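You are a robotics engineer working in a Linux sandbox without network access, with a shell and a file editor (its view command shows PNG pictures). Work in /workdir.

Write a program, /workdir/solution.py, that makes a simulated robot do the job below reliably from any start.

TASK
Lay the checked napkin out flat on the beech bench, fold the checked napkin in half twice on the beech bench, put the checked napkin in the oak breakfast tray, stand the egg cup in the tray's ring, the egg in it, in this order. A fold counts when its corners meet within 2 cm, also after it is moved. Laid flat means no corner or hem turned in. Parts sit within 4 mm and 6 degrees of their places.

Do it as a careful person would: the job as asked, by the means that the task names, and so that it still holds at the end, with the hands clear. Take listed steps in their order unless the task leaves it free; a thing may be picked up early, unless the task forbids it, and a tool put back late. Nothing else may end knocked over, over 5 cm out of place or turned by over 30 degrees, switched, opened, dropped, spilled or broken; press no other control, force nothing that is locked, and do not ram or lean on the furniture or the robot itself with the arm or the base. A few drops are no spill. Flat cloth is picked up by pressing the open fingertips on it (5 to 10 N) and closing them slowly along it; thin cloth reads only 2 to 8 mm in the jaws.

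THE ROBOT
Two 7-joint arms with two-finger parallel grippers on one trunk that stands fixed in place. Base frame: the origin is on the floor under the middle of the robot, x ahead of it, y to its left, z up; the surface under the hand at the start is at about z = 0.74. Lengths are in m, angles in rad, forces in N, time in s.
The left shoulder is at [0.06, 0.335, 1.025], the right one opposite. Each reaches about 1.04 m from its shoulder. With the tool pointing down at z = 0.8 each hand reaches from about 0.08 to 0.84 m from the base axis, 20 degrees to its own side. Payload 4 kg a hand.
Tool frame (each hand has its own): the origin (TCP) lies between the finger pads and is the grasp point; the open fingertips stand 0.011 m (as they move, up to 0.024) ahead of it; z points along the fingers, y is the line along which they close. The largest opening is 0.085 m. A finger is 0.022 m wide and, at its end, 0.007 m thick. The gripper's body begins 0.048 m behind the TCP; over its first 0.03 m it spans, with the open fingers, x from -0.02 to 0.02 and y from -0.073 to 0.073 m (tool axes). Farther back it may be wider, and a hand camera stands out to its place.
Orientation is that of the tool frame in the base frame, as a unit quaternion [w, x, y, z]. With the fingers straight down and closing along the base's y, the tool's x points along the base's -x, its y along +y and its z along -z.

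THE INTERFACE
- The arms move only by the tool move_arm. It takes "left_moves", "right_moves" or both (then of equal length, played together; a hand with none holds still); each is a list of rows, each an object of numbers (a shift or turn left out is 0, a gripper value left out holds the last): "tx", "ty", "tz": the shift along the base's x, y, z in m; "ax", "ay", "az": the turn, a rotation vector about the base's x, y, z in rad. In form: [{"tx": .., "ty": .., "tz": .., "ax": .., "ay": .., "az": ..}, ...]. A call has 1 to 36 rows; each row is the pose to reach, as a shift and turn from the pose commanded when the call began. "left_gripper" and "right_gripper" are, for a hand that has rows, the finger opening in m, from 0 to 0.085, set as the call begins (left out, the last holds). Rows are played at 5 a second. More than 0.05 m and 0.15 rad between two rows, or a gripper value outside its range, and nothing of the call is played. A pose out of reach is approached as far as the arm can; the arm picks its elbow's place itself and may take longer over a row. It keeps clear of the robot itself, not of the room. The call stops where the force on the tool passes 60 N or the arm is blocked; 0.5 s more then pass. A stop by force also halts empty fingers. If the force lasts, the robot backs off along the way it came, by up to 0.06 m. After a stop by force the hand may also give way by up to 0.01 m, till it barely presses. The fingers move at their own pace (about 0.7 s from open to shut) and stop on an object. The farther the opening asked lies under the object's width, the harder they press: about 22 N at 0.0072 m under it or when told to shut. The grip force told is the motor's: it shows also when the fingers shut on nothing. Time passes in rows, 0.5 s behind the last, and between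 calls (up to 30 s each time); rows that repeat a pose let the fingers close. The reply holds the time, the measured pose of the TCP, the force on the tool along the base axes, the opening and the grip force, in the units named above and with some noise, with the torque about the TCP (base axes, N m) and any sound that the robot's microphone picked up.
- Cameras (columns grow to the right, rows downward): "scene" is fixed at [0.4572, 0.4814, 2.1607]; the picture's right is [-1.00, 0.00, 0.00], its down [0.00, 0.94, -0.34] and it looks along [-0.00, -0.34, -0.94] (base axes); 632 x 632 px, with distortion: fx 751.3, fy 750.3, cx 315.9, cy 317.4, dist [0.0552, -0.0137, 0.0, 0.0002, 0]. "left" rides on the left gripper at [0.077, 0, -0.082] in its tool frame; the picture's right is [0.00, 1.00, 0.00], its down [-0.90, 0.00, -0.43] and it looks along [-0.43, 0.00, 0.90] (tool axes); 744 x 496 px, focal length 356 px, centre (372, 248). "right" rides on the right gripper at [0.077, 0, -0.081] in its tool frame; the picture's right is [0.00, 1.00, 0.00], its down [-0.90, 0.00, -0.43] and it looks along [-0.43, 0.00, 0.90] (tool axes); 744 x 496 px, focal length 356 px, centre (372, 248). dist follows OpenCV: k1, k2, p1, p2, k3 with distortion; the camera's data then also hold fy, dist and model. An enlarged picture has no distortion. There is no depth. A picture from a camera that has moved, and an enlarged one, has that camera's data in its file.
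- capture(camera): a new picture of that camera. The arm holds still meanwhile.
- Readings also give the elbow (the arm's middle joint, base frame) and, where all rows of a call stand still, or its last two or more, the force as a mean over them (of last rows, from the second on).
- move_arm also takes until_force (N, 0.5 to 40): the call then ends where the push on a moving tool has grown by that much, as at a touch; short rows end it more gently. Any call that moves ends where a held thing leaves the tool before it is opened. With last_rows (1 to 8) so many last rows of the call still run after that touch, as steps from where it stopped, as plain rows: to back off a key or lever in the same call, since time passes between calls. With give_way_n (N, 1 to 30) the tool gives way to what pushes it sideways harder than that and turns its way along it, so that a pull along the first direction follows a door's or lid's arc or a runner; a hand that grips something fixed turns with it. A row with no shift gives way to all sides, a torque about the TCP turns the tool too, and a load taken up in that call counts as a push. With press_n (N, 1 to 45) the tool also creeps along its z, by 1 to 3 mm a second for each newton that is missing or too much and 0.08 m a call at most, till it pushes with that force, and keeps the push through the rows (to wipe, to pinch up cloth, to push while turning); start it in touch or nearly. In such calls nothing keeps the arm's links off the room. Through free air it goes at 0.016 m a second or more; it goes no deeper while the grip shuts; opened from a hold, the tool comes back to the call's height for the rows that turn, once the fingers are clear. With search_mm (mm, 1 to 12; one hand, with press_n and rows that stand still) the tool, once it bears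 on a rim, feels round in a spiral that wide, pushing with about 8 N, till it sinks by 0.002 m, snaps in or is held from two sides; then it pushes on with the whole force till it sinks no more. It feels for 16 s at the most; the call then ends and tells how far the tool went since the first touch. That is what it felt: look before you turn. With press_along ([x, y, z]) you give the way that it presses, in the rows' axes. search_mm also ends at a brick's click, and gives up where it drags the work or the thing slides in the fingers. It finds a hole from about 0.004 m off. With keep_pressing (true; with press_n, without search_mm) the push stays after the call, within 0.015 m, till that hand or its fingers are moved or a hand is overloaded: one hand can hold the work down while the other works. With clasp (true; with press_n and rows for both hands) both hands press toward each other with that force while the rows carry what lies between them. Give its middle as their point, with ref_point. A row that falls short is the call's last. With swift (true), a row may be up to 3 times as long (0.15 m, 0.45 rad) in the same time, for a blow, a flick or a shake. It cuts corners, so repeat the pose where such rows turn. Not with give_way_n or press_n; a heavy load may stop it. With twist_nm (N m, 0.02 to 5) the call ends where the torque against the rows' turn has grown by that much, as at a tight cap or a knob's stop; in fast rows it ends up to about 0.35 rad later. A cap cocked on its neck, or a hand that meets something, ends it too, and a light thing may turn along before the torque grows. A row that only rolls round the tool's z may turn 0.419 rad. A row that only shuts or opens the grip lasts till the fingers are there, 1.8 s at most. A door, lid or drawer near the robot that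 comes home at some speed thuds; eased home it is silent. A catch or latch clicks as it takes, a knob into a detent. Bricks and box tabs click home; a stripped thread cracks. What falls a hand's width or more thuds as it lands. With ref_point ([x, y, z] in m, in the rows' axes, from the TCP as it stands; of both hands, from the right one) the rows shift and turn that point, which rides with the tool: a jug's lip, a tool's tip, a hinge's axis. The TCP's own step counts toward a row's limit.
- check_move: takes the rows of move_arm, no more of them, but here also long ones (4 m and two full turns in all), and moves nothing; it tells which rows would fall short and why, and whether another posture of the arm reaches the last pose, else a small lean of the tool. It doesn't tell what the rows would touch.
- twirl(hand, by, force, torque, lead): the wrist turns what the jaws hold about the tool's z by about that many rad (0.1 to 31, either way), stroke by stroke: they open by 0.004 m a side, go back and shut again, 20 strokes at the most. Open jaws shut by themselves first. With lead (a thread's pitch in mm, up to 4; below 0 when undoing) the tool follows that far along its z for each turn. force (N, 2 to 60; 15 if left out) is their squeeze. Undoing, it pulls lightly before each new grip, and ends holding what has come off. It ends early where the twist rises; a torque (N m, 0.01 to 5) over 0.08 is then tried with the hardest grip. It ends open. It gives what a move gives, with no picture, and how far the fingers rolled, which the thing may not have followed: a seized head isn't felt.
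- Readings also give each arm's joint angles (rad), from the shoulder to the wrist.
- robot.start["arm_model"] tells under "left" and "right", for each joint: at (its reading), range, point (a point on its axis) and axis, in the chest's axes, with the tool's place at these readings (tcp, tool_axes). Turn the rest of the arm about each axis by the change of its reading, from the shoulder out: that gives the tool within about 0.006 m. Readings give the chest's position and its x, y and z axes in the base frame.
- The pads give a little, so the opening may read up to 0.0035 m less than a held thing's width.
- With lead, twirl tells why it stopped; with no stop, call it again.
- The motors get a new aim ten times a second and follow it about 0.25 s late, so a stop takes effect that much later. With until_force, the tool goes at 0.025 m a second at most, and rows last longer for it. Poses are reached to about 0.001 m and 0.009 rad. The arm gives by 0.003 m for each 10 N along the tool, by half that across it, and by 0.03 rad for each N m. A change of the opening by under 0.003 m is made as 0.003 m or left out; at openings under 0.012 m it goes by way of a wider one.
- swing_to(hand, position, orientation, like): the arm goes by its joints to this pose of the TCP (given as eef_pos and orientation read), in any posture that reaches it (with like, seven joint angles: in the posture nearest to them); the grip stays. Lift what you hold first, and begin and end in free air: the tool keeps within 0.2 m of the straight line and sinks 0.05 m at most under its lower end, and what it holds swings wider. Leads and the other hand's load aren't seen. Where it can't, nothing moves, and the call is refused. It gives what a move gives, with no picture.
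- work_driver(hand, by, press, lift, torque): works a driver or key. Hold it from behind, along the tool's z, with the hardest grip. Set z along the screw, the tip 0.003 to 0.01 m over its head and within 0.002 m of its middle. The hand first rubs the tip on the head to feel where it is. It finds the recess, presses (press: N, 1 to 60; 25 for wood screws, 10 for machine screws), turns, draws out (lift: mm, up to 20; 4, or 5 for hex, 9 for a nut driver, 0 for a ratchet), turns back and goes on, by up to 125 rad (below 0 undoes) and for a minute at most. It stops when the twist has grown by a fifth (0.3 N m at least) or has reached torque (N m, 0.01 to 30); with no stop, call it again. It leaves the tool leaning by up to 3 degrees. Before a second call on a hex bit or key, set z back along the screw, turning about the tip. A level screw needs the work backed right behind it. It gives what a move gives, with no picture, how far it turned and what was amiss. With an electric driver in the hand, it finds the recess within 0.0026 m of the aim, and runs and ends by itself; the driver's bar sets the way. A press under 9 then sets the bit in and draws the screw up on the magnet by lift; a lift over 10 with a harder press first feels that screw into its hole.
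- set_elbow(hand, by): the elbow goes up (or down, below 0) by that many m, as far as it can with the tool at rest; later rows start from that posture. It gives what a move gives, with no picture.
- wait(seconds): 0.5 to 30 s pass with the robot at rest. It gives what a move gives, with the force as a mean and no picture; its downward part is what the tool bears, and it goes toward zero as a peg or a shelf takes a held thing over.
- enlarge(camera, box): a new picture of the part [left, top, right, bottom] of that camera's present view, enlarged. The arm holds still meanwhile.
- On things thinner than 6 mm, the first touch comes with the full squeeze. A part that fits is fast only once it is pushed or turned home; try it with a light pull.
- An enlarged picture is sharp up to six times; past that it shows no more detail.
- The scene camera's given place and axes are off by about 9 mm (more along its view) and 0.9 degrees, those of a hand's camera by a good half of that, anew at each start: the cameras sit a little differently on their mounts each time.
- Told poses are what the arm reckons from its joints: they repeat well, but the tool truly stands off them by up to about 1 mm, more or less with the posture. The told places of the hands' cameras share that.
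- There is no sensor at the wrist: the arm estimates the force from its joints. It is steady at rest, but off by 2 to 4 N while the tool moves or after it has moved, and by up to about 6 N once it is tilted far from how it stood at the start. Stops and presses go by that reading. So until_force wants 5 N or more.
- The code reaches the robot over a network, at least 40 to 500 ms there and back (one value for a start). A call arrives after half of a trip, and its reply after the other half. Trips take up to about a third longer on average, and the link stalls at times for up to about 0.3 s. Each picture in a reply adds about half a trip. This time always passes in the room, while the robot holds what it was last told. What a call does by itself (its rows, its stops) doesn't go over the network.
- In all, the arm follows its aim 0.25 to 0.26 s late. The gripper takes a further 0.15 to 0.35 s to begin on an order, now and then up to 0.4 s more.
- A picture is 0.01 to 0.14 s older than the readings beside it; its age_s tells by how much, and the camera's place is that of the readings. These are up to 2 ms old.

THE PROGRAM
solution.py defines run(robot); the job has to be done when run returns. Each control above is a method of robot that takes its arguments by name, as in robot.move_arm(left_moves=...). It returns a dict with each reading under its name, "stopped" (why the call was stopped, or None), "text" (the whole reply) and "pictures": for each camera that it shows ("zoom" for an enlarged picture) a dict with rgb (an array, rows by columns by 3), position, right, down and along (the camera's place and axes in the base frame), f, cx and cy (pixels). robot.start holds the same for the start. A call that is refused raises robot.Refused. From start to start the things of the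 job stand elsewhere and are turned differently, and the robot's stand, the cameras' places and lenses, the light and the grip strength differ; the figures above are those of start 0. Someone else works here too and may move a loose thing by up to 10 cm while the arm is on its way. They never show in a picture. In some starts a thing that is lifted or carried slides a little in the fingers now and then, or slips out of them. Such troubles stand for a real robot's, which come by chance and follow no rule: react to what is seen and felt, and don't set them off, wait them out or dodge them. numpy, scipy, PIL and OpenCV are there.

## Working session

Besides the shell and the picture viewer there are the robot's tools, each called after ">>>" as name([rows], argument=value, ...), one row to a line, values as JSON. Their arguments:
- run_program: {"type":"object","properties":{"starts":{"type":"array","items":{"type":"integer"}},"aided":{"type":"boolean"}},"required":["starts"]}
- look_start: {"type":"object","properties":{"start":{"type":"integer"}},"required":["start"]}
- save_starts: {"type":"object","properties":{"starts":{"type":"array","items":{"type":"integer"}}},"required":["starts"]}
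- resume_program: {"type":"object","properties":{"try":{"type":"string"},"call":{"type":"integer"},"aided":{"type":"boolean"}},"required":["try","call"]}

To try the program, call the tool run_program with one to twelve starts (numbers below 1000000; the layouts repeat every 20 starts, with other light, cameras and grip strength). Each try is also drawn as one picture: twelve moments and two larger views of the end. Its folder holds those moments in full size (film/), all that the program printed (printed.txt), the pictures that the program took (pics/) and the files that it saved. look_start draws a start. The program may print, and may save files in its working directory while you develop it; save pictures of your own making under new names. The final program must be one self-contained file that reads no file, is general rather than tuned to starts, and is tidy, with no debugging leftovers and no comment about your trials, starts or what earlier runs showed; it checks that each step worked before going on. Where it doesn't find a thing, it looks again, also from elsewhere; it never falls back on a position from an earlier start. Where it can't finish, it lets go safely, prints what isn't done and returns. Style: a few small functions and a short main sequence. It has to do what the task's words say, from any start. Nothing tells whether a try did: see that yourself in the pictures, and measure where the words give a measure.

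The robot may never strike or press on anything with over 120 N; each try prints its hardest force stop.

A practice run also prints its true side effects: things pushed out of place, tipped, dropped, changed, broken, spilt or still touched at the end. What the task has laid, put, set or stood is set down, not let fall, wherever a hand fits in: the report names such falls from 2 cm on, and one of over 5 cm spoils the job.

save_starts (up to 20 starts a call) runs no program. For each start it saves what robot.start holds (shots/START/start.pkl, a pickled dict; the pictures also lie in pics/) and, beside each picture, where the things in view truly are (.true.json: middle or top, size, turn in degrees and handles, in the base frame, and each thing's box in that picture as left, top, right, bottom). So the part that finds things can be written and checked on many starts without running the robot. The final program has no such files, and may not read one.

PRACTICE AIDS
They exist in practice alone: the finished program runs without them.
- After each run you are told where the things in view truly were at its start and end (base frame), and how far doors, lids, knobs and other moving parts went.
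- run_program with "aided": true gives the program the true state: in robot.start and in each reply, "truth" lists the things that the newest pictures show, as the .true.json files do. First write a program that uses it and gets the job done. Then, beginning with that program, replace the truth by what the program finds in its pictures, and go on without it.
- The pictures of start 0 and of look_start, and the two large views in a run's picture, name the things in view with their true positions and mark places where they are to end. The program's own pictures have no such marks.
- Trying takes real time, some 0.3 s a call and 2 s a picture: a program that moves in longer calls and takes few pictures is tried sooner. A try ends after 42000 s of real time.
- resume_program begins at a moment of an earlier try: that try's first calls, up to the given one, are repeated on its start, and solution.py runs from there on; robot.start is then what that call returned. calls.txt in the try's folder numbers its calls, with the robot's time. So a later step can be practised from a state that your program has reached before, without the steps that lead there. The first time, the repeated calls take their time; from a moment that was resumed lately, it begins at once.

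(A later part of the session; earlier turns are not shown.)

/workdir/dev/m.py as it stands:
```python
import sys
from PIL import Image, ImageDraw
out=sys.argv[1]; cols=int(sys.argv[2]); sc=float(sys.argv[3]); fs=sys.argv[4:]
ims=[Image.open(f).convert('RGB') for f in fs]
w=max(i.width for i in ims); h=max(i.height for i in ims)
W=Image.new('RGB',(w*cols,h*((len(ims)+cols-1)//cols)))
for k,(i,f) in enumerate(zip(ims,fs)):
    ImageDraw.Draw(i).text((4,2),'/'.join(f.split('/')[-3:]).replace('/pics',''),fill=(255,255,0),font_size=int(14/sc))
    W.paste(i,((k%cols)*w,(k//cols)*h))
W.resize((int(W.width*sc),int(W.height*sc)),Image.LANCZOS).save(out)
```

>>> run_program(starts=[0,1,2,3,9,14,17,19], aided=true)

```text
start 0: the program ran to its end; ended at 124 s after 49 calls; force stops 0; side effects: none; picture: runs/006_start0/film.png
truly, at the start (base frame, m): checked napkin middle [0.657, -0.38, 0.758], its own corners [[0.707, -0.352, 0.74], [0.75, -0.432, 0.742], [0.629, -0.442, 0.74], [0.566, -0.247, 0.741]], 27% lying open; beech bench top [0.685, 0.14, 0.74], turned -90.0 degrees; oak breakfast tray top [0.543, 0.32, 0.746], turned -90.0 degrees; egg cup middle [0.405, -0.385, 0.771], turned 0.0 degrees; boiled egg middle [0.405, -0.295, 0.777], turned 0.0 degrees; egg board middle [0.405, -0.34, 0.752], turned 0.0 degrees; oak breakfast tray middle [0.505, 0.32, 0.751], turned -90.0 degrees
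truly, at the end (base frame, m): checked napkin middle [0.451, -0.034, 0.743], its own corners [[0.352, 0.171, 0.755], [0.636, -0.005, 0.743], [0.356, -0.206, 0.753], [0.327, -0.197, 0.745]], 59% lying open; beech bench top [0.685, 0.14, 0.74], turned -90.0 degrees; oak breakfast tray top [0.543, 0.32, 0.746], turned -90.0 degrees; egg cup middle [0.405, -0.385, 0.771], turned 0.0 degrees; boiled egg middle [0.405, -0.295, 0.777], turned 0.0 degrees; oak breakfast tray middle [0.505, 0.32, 0.751], turned -90.0 degrees; egg board middle [0.405, -0.34, 0.752], turned 0.0 degrees
pinch 0.045 {'right': (0.0023, 4.9)}
kite [[605, -159, 741], [540, 35, 748], [588, -183, 776], [626, -441, 821]] 0.39 0.821
pinch 0.05 {'left': (0.002, 21.3)}
20 lay2 ['left hand out of reach, approached as far as the arm can: row 18 (row 18: joint 7 at its end (1 is at the shoulder); short by 0.017 m and 0.0 rad)']
22  ['left hand out of reach, approached as far as the arm can: row 1 (row 1: joint 7 at its end (1 is at the shoulder); short by 0.011 m and 0.0 rad)']
triangle [[422, -123, 755], [640, 171, 743], [492, -46, 741], [705, -324, 770]] 0.58 0.773
pinch 0.045 {'left': (0.0023, 2.7)}
span 0.30431344038671704
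curtain [[708, 161, 1114], [708, 169, 764], [655, -175, 771], [685, -183, 1110]] 0.13 1.118
flat [[339, 167, 753], [693, 161, 744], [676, -186, 741], [310, -185, 746]] 0.95 0.756
pinch 0.04 {'left': (0.0, 17.7), 'right': (0.0031, 4.3)}
43 fold ['right hand out of reach, approached as far as the arm can: row 18 (row 18: joint 4 at its end (1 is at the shoulder); short by 0.012 m and 0.017 rad)']
held [[352, 171, 755], [636, -6, 743], [377, -201, 781], [327, -197, 745]] 0.59 0.788
fold1 [[352, 171, 755], [636, -5, 743], [356, -206, 753], [327, -197, 745]] 0.59 0.763

start 1: the program ran to its end; ended at 99 s after 35 calls; force stops 0; side effects: none; picture: runs/006_start1/film.png
truly, at the start (base frame, m): checked napkin middle [0.663, -0.198, 0.757], its own corners [[0.692, -0.161, 0.741], [0.765, -0.231, 0.741], [0.7, -0.305, 0.741], [0.517, -0.113, 0.741]], 31% lying open; beech bench top [0.685, 0.24, 0.74], turned -90.0 degrees; oak breakfast tray top [0.543, 0.42, 0.746], turned -90.0 degrees; egg cup middle [0.369, -0.265, 0.771], turned -38.0 degrees; boiled egg middle [0.369, -0.183, 0.777], turned 56.0 degrees; egg board middle [0.415, -0.24, 0.752], turned 0.0 degrees; oak breakfast tray middle [0.505, 0.42, 0.751], turned -90.0 degrees
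truly, at the end (base frame, m): checked napkin middle [0.497, 0.077, 0.744], its own corners [[0.332, 0.259, 0.753], [0.685, 0.245, 0.742], [0.576, -0.047, 0.741], [0.325, -0.096, 0.746]], 81% lying open; beech bench top [0.685, 0.24, 0.74], turned -90.0 degrees; oak breakfast tray top [0.543, 0.42, 0.746], turned -90.0 degrees; egg cup middle [0.369, -0.265, 0.771], turned -38.0 degrees; boiled egg middle [0.369, -0.183, 0.777], turned 56.0 degrees; oak breakfast tray middle [0.505, 0.42, 0.751], turned -90.0 degrees
pinch 0.045 {'right': (0.0044, 3.5)}
kite [[572, -124, 744], [483, 18, 741], [599, -156, 741], [616, -426, 804]] 0.46 0.815
pinch 0.05 {'left': (0.002, 29.9)}
triangle [[419, -20, 751], [644, 274, 741], [523, 76, 741], [691, -218, 754]] 0.6 0.77
pinch 0.045 {'left': (0.0029, 4.2)}
span 0.305
curtain [[706, 256, 1119], [711, 239, 764], [671, -62, 813], [694, -81, 1097]] 0.11 1.12
flat [[332, 259, 753], [685, 245, 742], [576, -47, 741], [325, -96, 746]] 0.81 0.773
not flat [0.355 0.353 0.312 0.256]

start 2: the program ran to its end; ended at 92 s after 37 calls; force stops 0; side effects: none; picture: runs/006_start2/film.png
truly, at the start (base frame, m): checked napkin middle [0.558, -0.334, 0.759], its own corners [[0.585, -0.296, 0.741], [0.645, -0.387, 0.741], [0.528, -0.406, 0.741], [0.434, -0.224, 0.741]], 27% lying open; beech bench top [0.585, 0.19, 0.74], turned -90.0 degrees; oak breakfast tray top [0.443, 0.37, 0.746], turned -90.0 degrees; egg cup middle [0.307, -0.345, 0.771], turned 163.0 degrees; boiled egg middle [0.314, -0.263, 0.777], turned 2.0 degrees; egg board middle [0.315, -0.308, 0.752], turned 2.0 degrees; oak breakfast tray middle [0.405, 0.37, 0.751], turned -90.0 degrees
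truly, at the end (base frame, m): checked napkin middle [0.503, 0.065, 0.745], its own corners [[0.432, 0.121, 0.743], [0.684, 0.203, 0.762], [0.615, -0.054, 0.741], [0.329, -0.085, 0.741]], 77% lying open; beech bench top [0.585, 0.19, 0.74], turned -90.0 degrees; oak breakfast tray top [0.443, 0.37, 0.746], turned -90.0 degrees; egg cup middle [0.307, -0.345, 0.771], turned 163.0 degrees; boiled egg middle [0.314, -0.263, 0.777], turned 2.0 degrees; oak breakfast tray middle [0.405, 0.37, 0.751], turned -90.0 degrees
pinch 0.045 {'right': (0.0031, 4.2)}
kite [[458, -179, 741], [415, -9, 741], [539, -189, 741], [525, -433, 819]] 0.37 0.819
pinch 0.05 {'left': (0.0, 26.9)}
triangle [[389, -226, 748], [460, -47, 741], [418, -208, 745], [602, -261, 771]] 0.27 0.787
pinch 0.045 {'left': (0.0109, 31.7)}
span 0.19061385049360918
curtain [[766, 115, 1064], [696, 169, 759], [664, -97, 814], [687, -78, 1111]] 0.14 1.129
flat [[432, 121, 743], [684, 203, 762], [615, -54, 741], [329, -85, 741]] 0.77 0.768
not flat [0.23  0.266 0.267 0.288]

start 3: the program ran to its end; ended at 100 s after 36 calls; force stops 0; side effects: none; picture: runs/006_start3/film.png
truly, at the start (base frame, m): checked napkin middle [0.678, -0.306, 0.758], its own corners [[0.712, -0.262, 0.74], [0.785, -0.334, 0.745], [0.676, -0.399, 0.741], [0.541, -0.22, 0.741]], 28% lying open; beech bench top [0.685, 0.19, 0.74], turned -90.0 degrees; oak breakfast tray top [0.543, 0.37, 0.746], turned -90.0 degrees; egg cup middle [0.37, -0.343, 0.771], turned -147.0 degrees; boiled egg middle [0.401, -0.243, 0.777], turned 5.0 degrees; egg board middle [0.405, -0.288, 0.752], turned 5.0 degrees; oak breakfast tray middle [0.505, 0.37, 0.751], turned -90.0 degrees
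truly, at the end (base frame, m): checked napkin middle [0.499, 0.027, 0.743], its own corners [[0.33, 0.217, 0.744], [0.694, 0.198, 0.742], [0.634, -0.162, 0.741], [0.318, -0.142, 0.746]], 88% lying open; beech bench top [0.685, 0.19, 0.74], turned -90.0 degrees; oak breakfast tray top [0.543, 0.37, 0.746], turned -90.0 degrees; egg cup middle [0.37, -0.343, 0.771], turned -147.0 degrees; boiled egg middle [0.401, -0.243, 0.777], turned 5.0 degrees; oak breakfast tray middle [0.505, 0.37, 0.751], turned -90.0 degrees
pinch 0.045 {'right': (0.0024, 4.3)}
kite [[588, -135, 747], [529, 46, 741], [589, -159, 762], [619, -433, 809]] 0.48 0.817
pinch 0.05 {'left': (0.0043, 4.9)}
triangle [[422, -94, 744], [633, 214, 741], [516, 17, 741], [699, -276, 757]] 0.6 0.773
pinch 0.045 {'left': (0.002, 35.1)}
span 0.2929704592616805
curtain [[710, 207, 1108], [737, 197, 766], [683, -128, 795], [688, -124, 1096]] 0.13 1.124
flat [[330, 217, 744], [694, 198, 742], [634, -162, 741], [318, -142, 746]] 0.88 0.774
not flat [0.359 0.365 0.365 0.317]

start 9: the program ran to its end; ended at 110 s after 36 calls; force stops 0; side effects: none; picture: runs/006_start9/film.png
truly, at the start (base frame, m): checked napkin middle [0.645, -0.366, 0.758], its own corners [[0.687, -0.331, 0.741], [0.738, -0.406, 0.743], [0.624, -0.445, 0.74], [0.543, -0.239, 0.741]], 31% lying open; beech bench top [0.635, 0.09, 0.74], turned -90.0 degrees; oak breakfast tray top [0.493, 0.27, 0.746], turned -90.0 degrees; egg cup middle [0.345, -0.441, 0.771], turned 4.0 degrees; boiled egg middle [0.344, -0.361, 0.777], turned -2.0 degrees; oak breakfast tray middle [0.455, 0.27, 0.751], turned -90.0 degrees; egg board middle [0.343, -0.406, 0.752], turned -2.0 degrees
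truly, at the end (base frame, m): checked napkin middle [0.5, -0.074, 0.743], its own corners [[0.326, 0.105, 0.741], [0.694, 0.102, 0.743], [0.606, -0.214, 0.741], [0.32, -0.243, 0.741]], 87% lying open; beech bench top [0.635, 0.09, 0.74], turned -90.0 degrees; oak breakfast tray top [0.493, 0.27, 0.746], turned -90.0 degrees; egg cup middle [0.345, -0.441, 0.771], turned 4.0 degrees; boiled egg middle [0.344, -0.361, 0.777], turned -2.0 degrees; oak breakfast tray middle [0.455, 0.27, 0.751], turned -90.0 degrees
pinch 0.045 {'right': (0.002, 10.4)}
kite [[602, -192, 741], [391, -84, 742], [563, -189, 741], [576, -499, 805]] 0.39 0.81
pinch 0.05 {'left': (0.0024, 6.0)}
triangle [[359, -196, 743], [545, 123, 742], [496, -51, 741], [663, -371, 755]] 0.66 0.767
pinch 0.045 {'left': (0.0027, 6.5)}
span 0.301314204776343
curtain [[711, 105, 1106], [738, 88, 770], [691, -210, 787], [698, -244, 1094]] 0.1 1.118
flat [[326, 105, 741], [694, 102, 743], [606, -214, 741], [320, -243, 741]] 0.87 0.764
not flat [0.348 0.368 0.328 0.287]

start 14: the program ran to its end; ended at 85 s after 37 calls; force stops 0; side effects: none; picture: runs/006_start14/film.png
truly, at the start (base frame, m): checked napkin middle [0.579, -0.349, 0.758], its own corners [[0.608, -0.276, 0.745], [0.68, -0.346, 0.743], [0.608, -0.473, 0.741], [0.411, -0.302, 0.741]], 30% lying open; beech bench top [0.585, 0.19, 0.74], turned -90.0 degrees; oak breakfast tray top [0.443, 0.37, 0.746], turned -90.0 degrees; egg cup middle [0.299, -0.333, 0.771], turned -8.0 degrees; boiled egg middle [0.312, -0.244, 0.777], turned -8.0 degrees; oak breakfast tray middle [0.405, 0.37, 0.751], turned -90.0 degrees; egg board middle [0.305, -0.288, 0.752], turned -8.0 degrees
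truly, at the end (base frame, m): checked napkin middle [0.504, 0.031, 0.741], its own corners [[0.338, 0.213, 0.742], [0.694, 0.214, 0.744], [0.678, -0.161, 0.741], [0.315, -0.133, 0.745]], 96% lying open; beech bench top [0.585, 0.19, 0.74], turned -90.0 degrees; oak breakfast tray top [0.443, 0.37, 0.746], turned -90.0 degrees; egg cup middle [0.299, -0.333, 0.771], turned -8.0 degrees; boiled egg middle [0.312, -0.244, 0.777], turned -8.0 degrees; oak breakfast tray middle [0.405, 0.37, 0.751], turned -90.0 degrees
pinch 0.045 {'right': (0.0018, 27.9)}
kite [[525, -128, 742], [425, 44, 748], [468, -181, 741], [529, -432, 821]] 0.47 0.821
pinch 0.05 {'left': (0.0021, 28.0)}
triangle [[334, -56, 751], [567, 219, 743], [392, -4, 741], [604, -275, 770]] 0.55 0.772
pinch 0.045 {'left': (0.0021, 25.8)}
span 0.305
curtain [[712, 211, 1108], [702, 226, 769], [668, -139, 772], [688, -138, 1111]] 0.15 1.119
flat [[338, 213, 742], [694, 214, 744], [678, -161, 741], [315, -133, 745]] 0.96 0.754
not flat [0.347 0.356 0.375 0.364]

start 17: the program ran to its end; ended at 76 s after 35 calls; force stops 0; side effects: none; picture: runs/006_start17/film.png
truly, at the start (base frame, m): checked napkin middle [0.702, -0.287, 0.762], its own corners [[0.746, -0.262, 0.741], [0.788, -0.345, 0.765], [0.657, -0.344, 0.747], [0.614, -0.151, 0.741]], 21% lying open; beech bench top [0.685, 0.19, 0.74], turned -90.0 degrees; oak breakfast tray top [0.543, 0.37, 0.746], turned -90.0 degrees; egg cup middle [0.381, -0.35, 0.771], turned -11.0 degrees; boiled egg middle [0.397, -0.261, 0.777], turned -11.0 degrees; egg board middle [0.389, -0.305, 0.752], turned -11.0 degrees; oak breakfast tray middle [0.505, 0.37, 0.751], turned -90.0 degrees
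truly, at the end (base frame, m): checked napkin middle [0.524, -0.059, 0.751], its own corners [[0.565, -0.134, 0.741], [0.643, 0.058, 0.751], [0.494, -0.048, 0.741], [0.331, -0.093, 0.753]], 38% lying open; beech bench top [0.685, 0.19, 0.74], turned -90.0 degrees; oak breakfast tray top [0.543, 0.37, 0.746], turned -90.0 degrees; egg cup middle [0.381, -0.35, 0.771], turned -11.0 degrees; boiled egg middle [0.397, -0.261, 0.777], turned -11.0 degrees; oak breakfast tray middle [0.505, 0.37, 0.751], turned -90.0 degrees
pinch 0.045 {'right': (0.0019, 26.9)}
kite [[642, -129, 741], [522, -37, 741], [615, -240, 740], [624, -430, 816]] 0.35 0.825
pinch 0.05 {'left': (0.0092, 26.0)}
triangle [[572, 78, 741], [623, 100, 741], [454, -162, 745], [699, -238, 766]] 0.55 0.775
pinch 0.045 {'left': (0.0, 21.8)}
span 0.22583757437592178
curtain [[573, 74, 741], [622, 99, 741], [469, -180, 743], [698, -238, 819]] 0.55 0.828
flat [[565, -134, 741], [643, 58, 751], [494, -48, 741], [331, -93, 753]] 0.38 0.787
not flat [0.238 0.207 0.183 0.17 ]

start 19: the program ran to its end; ended at 77 s after 35 calls; force stops 0; side effects: none; picture: runs/006_start19/film.png
truly, at the start (base frame, m): checked napkin middle [0.681, -0.225, 0.757], its own corners [[0.708, -0.175, 0.74], [0.768, -0.281, 0.754], [0.668, -0.316, 0.741], [0.555, -0.125, 0.742]], 30% lying open; beech bench top [0.685, 0.29, 0.74], turned -90.0 degrees; oak breakfast tray top [0.543, 0.47, 0.746], turned -90.0 degrees; egg cup middle [0.37, -0.221, 0.771], turned 134.0 degrees; boiled egg middle [0.414, -0.144, 0.777], turned 1.0 degrees; oak breakfast tray middle [0.505, 0.47, 0.751], turned -90.0 degrees; egg board middle [0.415, -0.189, 0.752], turned 1.0 degrees
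truly, at the end (base frame, m): checked napkin middle [0.499, 0.119, 0.743], its own corners [[0.332, 0.309, 0.741], [0.693, 0.289, 0.741], [0.606, -0.032, 0.742], [0.324, -0.055, 0.746]], 86% lying open; beech bench top [0.685, 0.29, 0.74], turned -90.0 degrees; oak breakfast tray top [0.543, 0.47, 0.746], turned -90.0 degrees; egg cup middle [0.37, -0.221, 0.771], turned 134.0 degrees; boiled egg middle [0.414, -0.144, 0.777], turned 1.0 degrees; oak breakfast tray middle [0.505, 0.47, 0.751], turned -90.0 degrees
pinch 0.045 {'right': (0.0017, 38.4)}
kite [[619, -142, 741], [583, 45, 747], [561, -128, 742], [626, -438, 814]] 0.31 0.817
pinch 0.05 {'left': (0.0017, 24.6)}
triangle [[433, 50, 743], [684, 320, 741], [469, 90, 741], [701, -168, 761]] 0.51 0.773
pinch 0.045 {'left': (0.002, 38.6)}
span 0.3011445666121174
curtain [[712, 310, 1108], [716, 294, 768], [719, -55, 798], [685, -35, 1100]] 0.13 1.121
flat [[332, 309, 741], [693, 289, 741], [606, -32, 742], [324, -55, 746]] 0.86 0.768
not flat [0.364 0.362 0.333 0.283]
```

```bash
cd /workdir/runs; f=""; for s in 0 1 3 9 14 19; do f="$f $(ls 006_start$s/pics/*_left.png | sed -n 3p) $(ls 006_start$s/pics/*_right.png | sed -n 3p)"; done; python3 /workdir/dev/m.py /tmp/a.png 4 0.65 $f
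```

```text
(no output)
```

View /tmp/a.png

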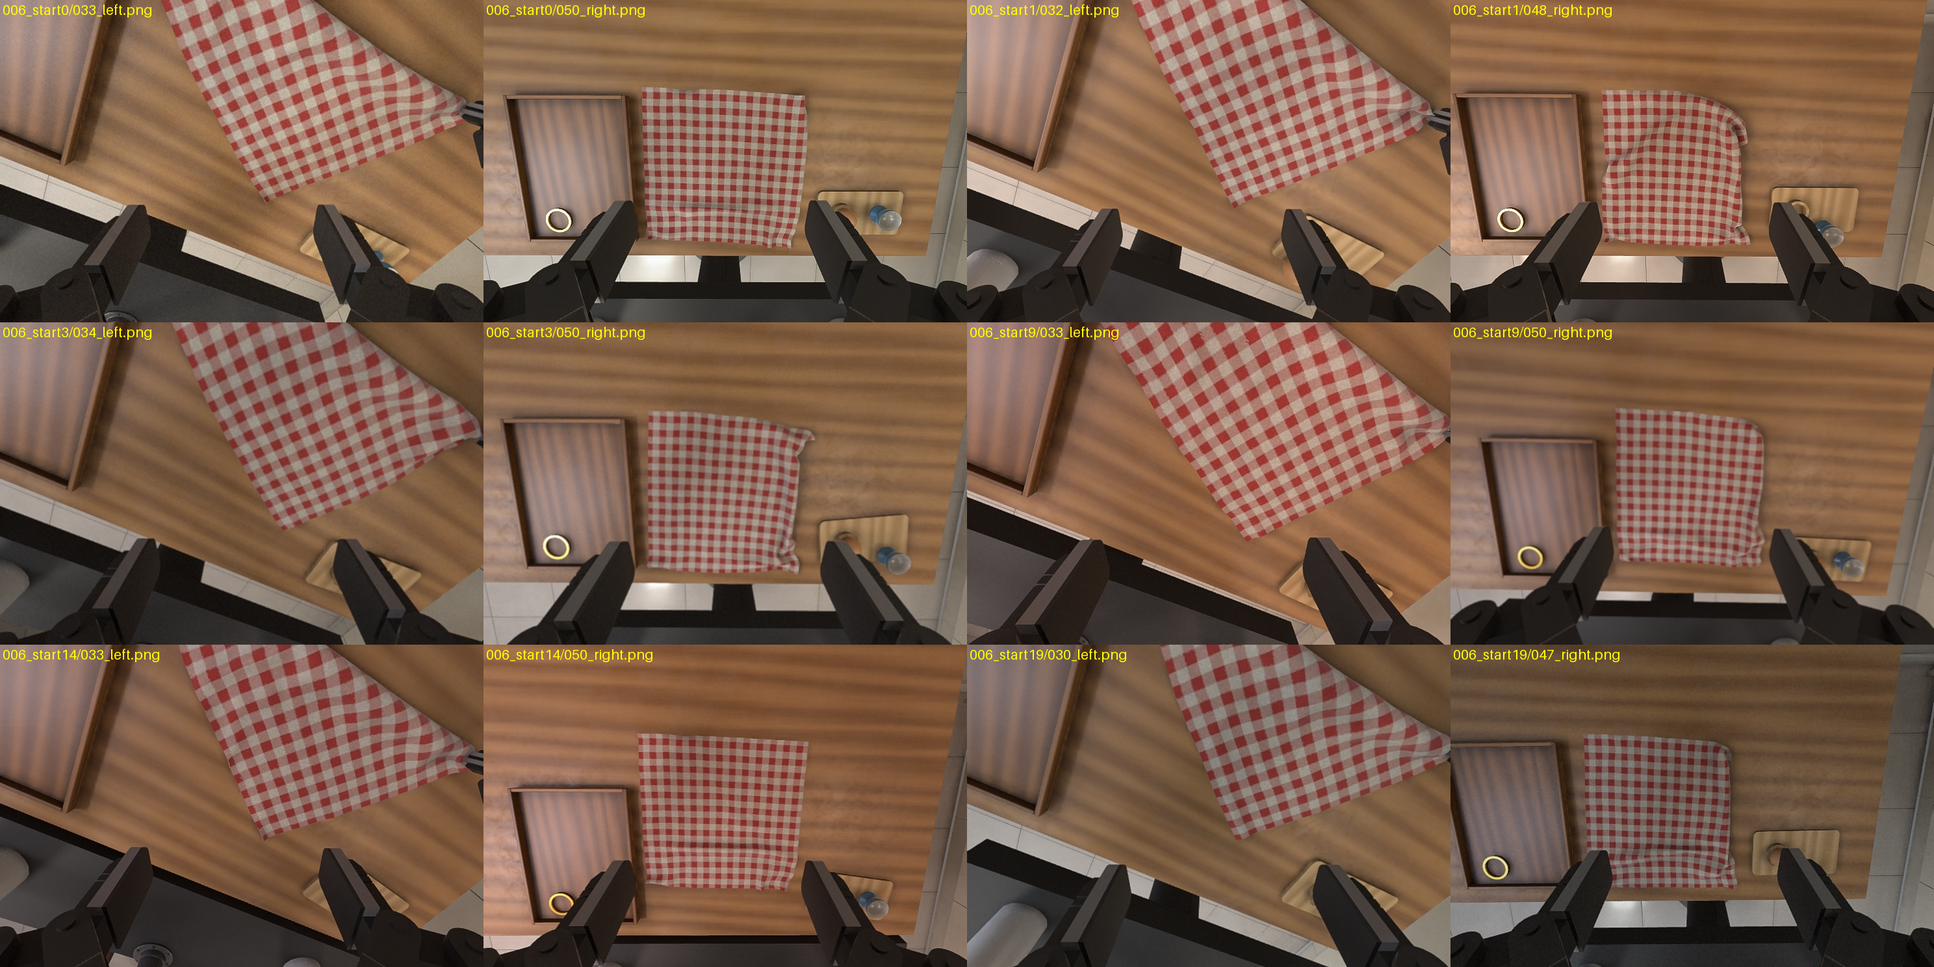

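```bash
cd /workdir; ls; ls dev runs | head -120; cat dev/vis.py dev/lib1.py
```

```text
__pycache__
dev
pics
runs
shots
solution.py
start0
dev:
act1.py
e1.py
e2.py
e3.py
e4.py
e5.py
ids.py
kin.py
lib0.py
lib1.py
m.py
vis.py

runs:
002_start0
003_start0
003_start4
003_start9
004_start1
004_start14
004_start15
004_start19
004_start3
004_start7
005_start0
005_start14
005_start17
005_start4
005_start7
005_start9
006_start0
006_start1
006_start14
006_start17
006_start19
006_start2
006_start3
006_start9
import cv2
import numpy as np
from scipy import ndimage

BENCH_Z = 0.74

def project(pic, pts):
    q = (np.asarray(pts, float) - pic['position']) @ np.array([pic['right'], pic['down'], pic['along']]).T
    depth = np.maximum(q[..., 2], 1e-3)
    x, y = q[..., 0] / depth, q[..., 1] / depth
    k = 1.0
    if 'dist' in pic:
        r2 = np.minimum(x * x + y * y, 1.5)
        k = 1 + pic['dist'][0] * r2 + pic['dist'][1] * r2 * r2
    return np.stack([pic['cx'] + pic['f'] * x * k, pic['cy'] + pic.get('fy', pic['f']) * y * k], -1)

def rays(pic, px):
    px = np.asarray(px, float)
    K = np.array([[pic['f'], 0, pic['cx']], [0, pic.get('fy', pic['f']), pic['cy']], [0, 0, 1]])
    xy = cv2.undistortPoints(px.reshape(-1, 1, 2), K, np.array(pic.get('dist', np.zeros(5)), float)).reshape(px.shape)
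    return xy[..., :1] * pic['right'] + xy[..., 1:] * pic['down'] + pic['along']

def on_plane(pic, px, z):
    d = rays(pic, px)
    return pic['position'] + d * (z - pic['position'][2]) / d[..., 2:]

class Top:
    """A picture redrawn as seen from straight above: rows run along x, columns along y."""
    def __init__(s, pic, centre, half, z=BENCH_Z, res=0.001):
        s.res, s.z = res, z
        s.origin = np.asarray(centre[:2]) - half
        n = int(2 * half / res)
        i, j = np.mgrid[:n, :n]
        px = project(pic, np.stack([s.origin[0] + i * res, s.origin[1] + j * res, np.full(i.shape, z)], -1)).astype(np.float32) - 0.5
        h, w = pic['rgb'].shape[:2]
        s.seen = (px[..., 0] > 0) & (px[..., 0] < w - 1) & (px[..., 1] > 0) & (px[..., 1] < h - 1)
        s.rgb = cv2.remap(np.ascontiguousarray(pic['rgb']), px[..., 0], px[..., 1], cv2.INTER_LINEAR, borderMode=cv2.BORDER_REPLICATE)
        log = np.log(cv2.GaussianBlur(s.rgb.astype(np.float32), (0, 0), 0.8) + 4)
        s.red, s.tan, s.light = log[..., 0] - log[..., 1], log[..., 1] - log[..., 2], log.mean(-1)
    def xy(s, ij): return s.origin + np.asarray(ij, float) * s.res
    def ij(s, xy): return (np.asarray(xy, float)[..., :2] - s.origin) / s.res

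def disc(r):
    r = max(1, int(round(r)))
    return cv2.getStructuringElement(cv2.MORPH_ELLIPSE, (2 * r + 1, 2 * r + 1))
def grow(m, r): return cv2.dilate(m.astype(np.uint8), disc(r)) > 0
def shrink(m, r): return cv2.erode(m.astype(np.uint8), disc(r)) > 0
def biggest(m, weight=None):
    lab, n = ndimage.label(m)
    if not n: return m
    return lab == 1 + np.argmax(ndimage.sum(m if weight is None else weight, lab, range(1, n + 1)))

def napkin_mask(top):
    mm = 0.001 / top.res
    wood = np.median((top.red - top.tan)[top.seen & (top.light > 3.6)])
    checks = top.seen & (top.red - top.tan > wood + 0.6) & (top.red > 0.55) & (top.light > 3.2)
    checks = grow(shrink(checks, 1.5 * mm), 1.5 * mm)
    if checks.sum() < 500 * mm * mm: return None
    near = biggest(grow(checks, 24 * mm), checks)
    checks &= near
    core = shrink(grow(checks, 24 * mm), 25 * mm)
    cloth = np.median(top.tan[core])
    band = grow(near, 15 * mm) & ~near & top.seen & (top.tan > cloth + 0.12)
    wood = np.median(top.tan[band])
    m = near & top.seen & (top.tan < (cloth + wood) / 2) | core
    m = grow(shrink(m, 2 * mm), 2 * mm) & m
    return ndimage.binary_fill_holes(biggest(m, checks))

def outline(top, m):
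    c = max(cv2.findContours(m.astype(np.uint8), cv2.RETR_EXTERNAL, cv2.CHAIN_APPROX_NONE)[0], key=len)[:, 0, ::-1]
    c = ndimage.gaussian_filter1d(top.xy(c), 1.0, axis=0, mode='wrap')
    if np.sum(c[:, 0] * np.roll(c[:, 1], -1) - c[:, 1] * np.roll(c[:, 0], -1)) < 0: c = c[::-1]
    c = np.vstack([c, c[:1]])
    s = np.r_[0, np.cumsum(np.linalg.norm(np.diff(c, axis=0), axis=1))]
    t = np.arange(0, s[-1], 0.001)
    return np.stack([np.interp(t, s, c[:, 0]), np.interp(t, s, c[:, 1])], 1)
import time, pickle
from scipy.spatial.transform import Rotation as Rot
HANDS = ('left', 'right')
SIDE = {'left': 1, 'right': -1}

def tool(heading, lean=0.0, toward=0.0):
    return Rot.from_rotvec(lean * np.array([np.sin(toward), -np.cos(toward), 0])) * Rot.from_euler('z', heading) * Rot.from_quat([1, 0, 0, 0])
def unit(a): return np.array([np.cos(a), np.sin(a)])
def ang(v): return np.arctan2(v[1], v[0])
def wrap(a, mid=0.0): return mid + (a - mid + np.pi) % (2 * np.pi) - np.pi

class Bot:
    """pose = [x, y, z, heading, lean_x, lean_y]"""
    def __init__(s, robot):
        s.log = open('log.txt', 'w'); s.r = robot; s.last = robot.start; s.n = 0; s.t0 = time.time(); s.truth = robot.start.get('truth')
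        s.cmd = {h: s.measured(h) for h in HANDS}
    def pos(s, h): return np.array(s.last[h + '_eef_pos'])
    def rot(s, h):
        w, x, y, z = s.last[h + '_orientation']; return Rot.from_quat([x, y, z, w])
    def measured(s, h):
        z = s.rot(h).apply([0, 0, 1]); lean = np.arccos(np.clip(-z[2], -1, 1)); toward = ang(z)
        heading = ang((tool(0, lean, toward) * tool(0).inv()).inv().apply(s.rot(h).apply([1, 0, 0])))
        arm = ang(s.pos(h) - 0.31 * z - s.last[h + '_elbow'])
        heading = wrap(heading, arm - SIDE[h] * s.last[h + '_joint angles'][6])
        return np.r_[s.pos(h), heading, lean * unit(toward)]
    @staticmethod
    def R(p): return tool(p[3], np.hypot(p[4], p[5]), ang(p[4:6]))
    def note(s, r, tag=''):
        if 'left_eef_pos' in r: s.last = r
        if r.get('truth'): s.truth = r['truth']
        s.n += 1
        extra = [l for l in r['text'].split('\n') if not l.startswith(('left_', 'right_', 'chest', 'time_s', 'left joints', 'right joints', 'stopped in'))]
        s.log.write(f"[{s.n}] {tag} t={r.get('time_s')} real={time.time()-s.t0:.0f} {(r.get('stopped') or '')[:70]} " + ' | '.join(f"{h[0]} {r[h+'_eef_pos']} F{r[h+'_contact_force']} o{r[h+'_opening']} g{r[h+'_grip_force']} q7 {r[h+'_joint angles'][6]}" for h in HANDS if h+'_eef_pos' in r) + str(extra if 'left_eef_pos' in r and extra else '') + '\n'); s.log.flush()
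        if 'left_eef_pos' in r and extra: print(s.n, tag, extra)
        return r
    def thing(s, name):
        return [t for t in s.truth if t['name'] == name][-1]
    def play(s, paths, grip=None, tag='', **kw):
        n = len(next(iter(paths.values())))
        for i in range(0, n, 36):
            a = dict(kw)
            for h, P in paths.items():
                p0 = s.cmd[h]; R0 = s.R(p0).inv()
                a[h + '_moves'] = [dict(zip(('tx','ty','tz','ax','ay','az'), map(float, (*(p[:3] - p0[:3]), *(s.R(p) * R0).as_rotvec())))) for p in P[i:i + 36]]
                if grip is not None: a[h + '_gripper'] = float(grip[h] if isinstance(grip, dict) else grip)
            r = s.note(s.r.move_arm(**a), tag)
            for h, P in paths.items():
                end = P[i:i + 36][-1]
                if r['stopped'] or 'press_n' in kw or np.linalg.norm(s.pos(h) - end[:3]) > 0.005:
                    s.cmd[h] = s.measured(h)
                    if 'press_n' in kw: s.cmd[h][2] -= 0.0003 * kw['press_n']
                else: s.cmd[h] = end.copy()
            if r['stopped']: break
        return r
    def go(s, step=0.045, grip=None, tag='', hold=0, kw={}, **goals):
        """goals: hand -> pose or list of poses (waypoints)"""
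        W = {h: np.vstack([s.cmd[h], np.atleast_2d(np.array(g, float))]) for h, g in goals.items()}
        paths = {h: [] for h in W}
        for k in range(1, len(next(iter(W.values())))):
            n = max([1] + [int(np.ceil(max(np.linalg.norm(w[k, :3] - w[k - 1, :3]) / step, (abs(w[k, 3] - w[k - 1, 3]) + np.linalg.norm(w[k, 4:] - w[k - 1, 4:])) / 0.145))) for w in W.values()])
            for h, w in W.items(): paths[h] += [w[k - 1] + (w[k] - w[k - 1]) * j / n for j in range(1, n + 1)]
        for h in paths: paths[h] += [paths[h][-1]] * hold
        return s.play(paths, grip, tag, **kw)
    def still(s, hands, n=1, grip=None, tag='', **kw):
        return s.play({h: [s.cmd[h]] * n for h in hands}, grip, tag, **kw)
    def cap(s, cam):
        r = s.r.capture(camera=cam); s.note(r, 'cap ' + cam); return r['pictures'][cam]
    def nap(s):
        t = s.thing('checked napkin'); print('   NAPKIN', t['own_corners'], t['lies_open'], t['top_z']); return t
    def home(s, h, p):
        x, y, z, w = s.R(np.array(p)).as_quat()
        q7 = -SIDE[h] * (p[3] + SIDE[h] * 0.3)
        s.note(s.r.swing_to(hand=h, position=list(map(float, p[:3])), orientation=[w, x, y, z], like=[-0.15, 0.3, -0.5, 1.55, 0.15, 1.33, float(q7)]), 'swing')
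        s.cmd[h] = s.measured(h)

def P(xy, z, heading, lean=(0, 0)): return np.array([xy[0], xy[1], z, heading, *lean], float)

def corner_dir(o, c):
    i = np.argmin(np.linalg.norm(o - c[:2], axis=1))
    a, b = o[(i + 20) % len(o)] - o[i], o[i - 20] - o[i]
    d = a / np.linalg.norm(a) + b / np.linalg.norm(b)
    return -d / np.linalg.norm(d)
```

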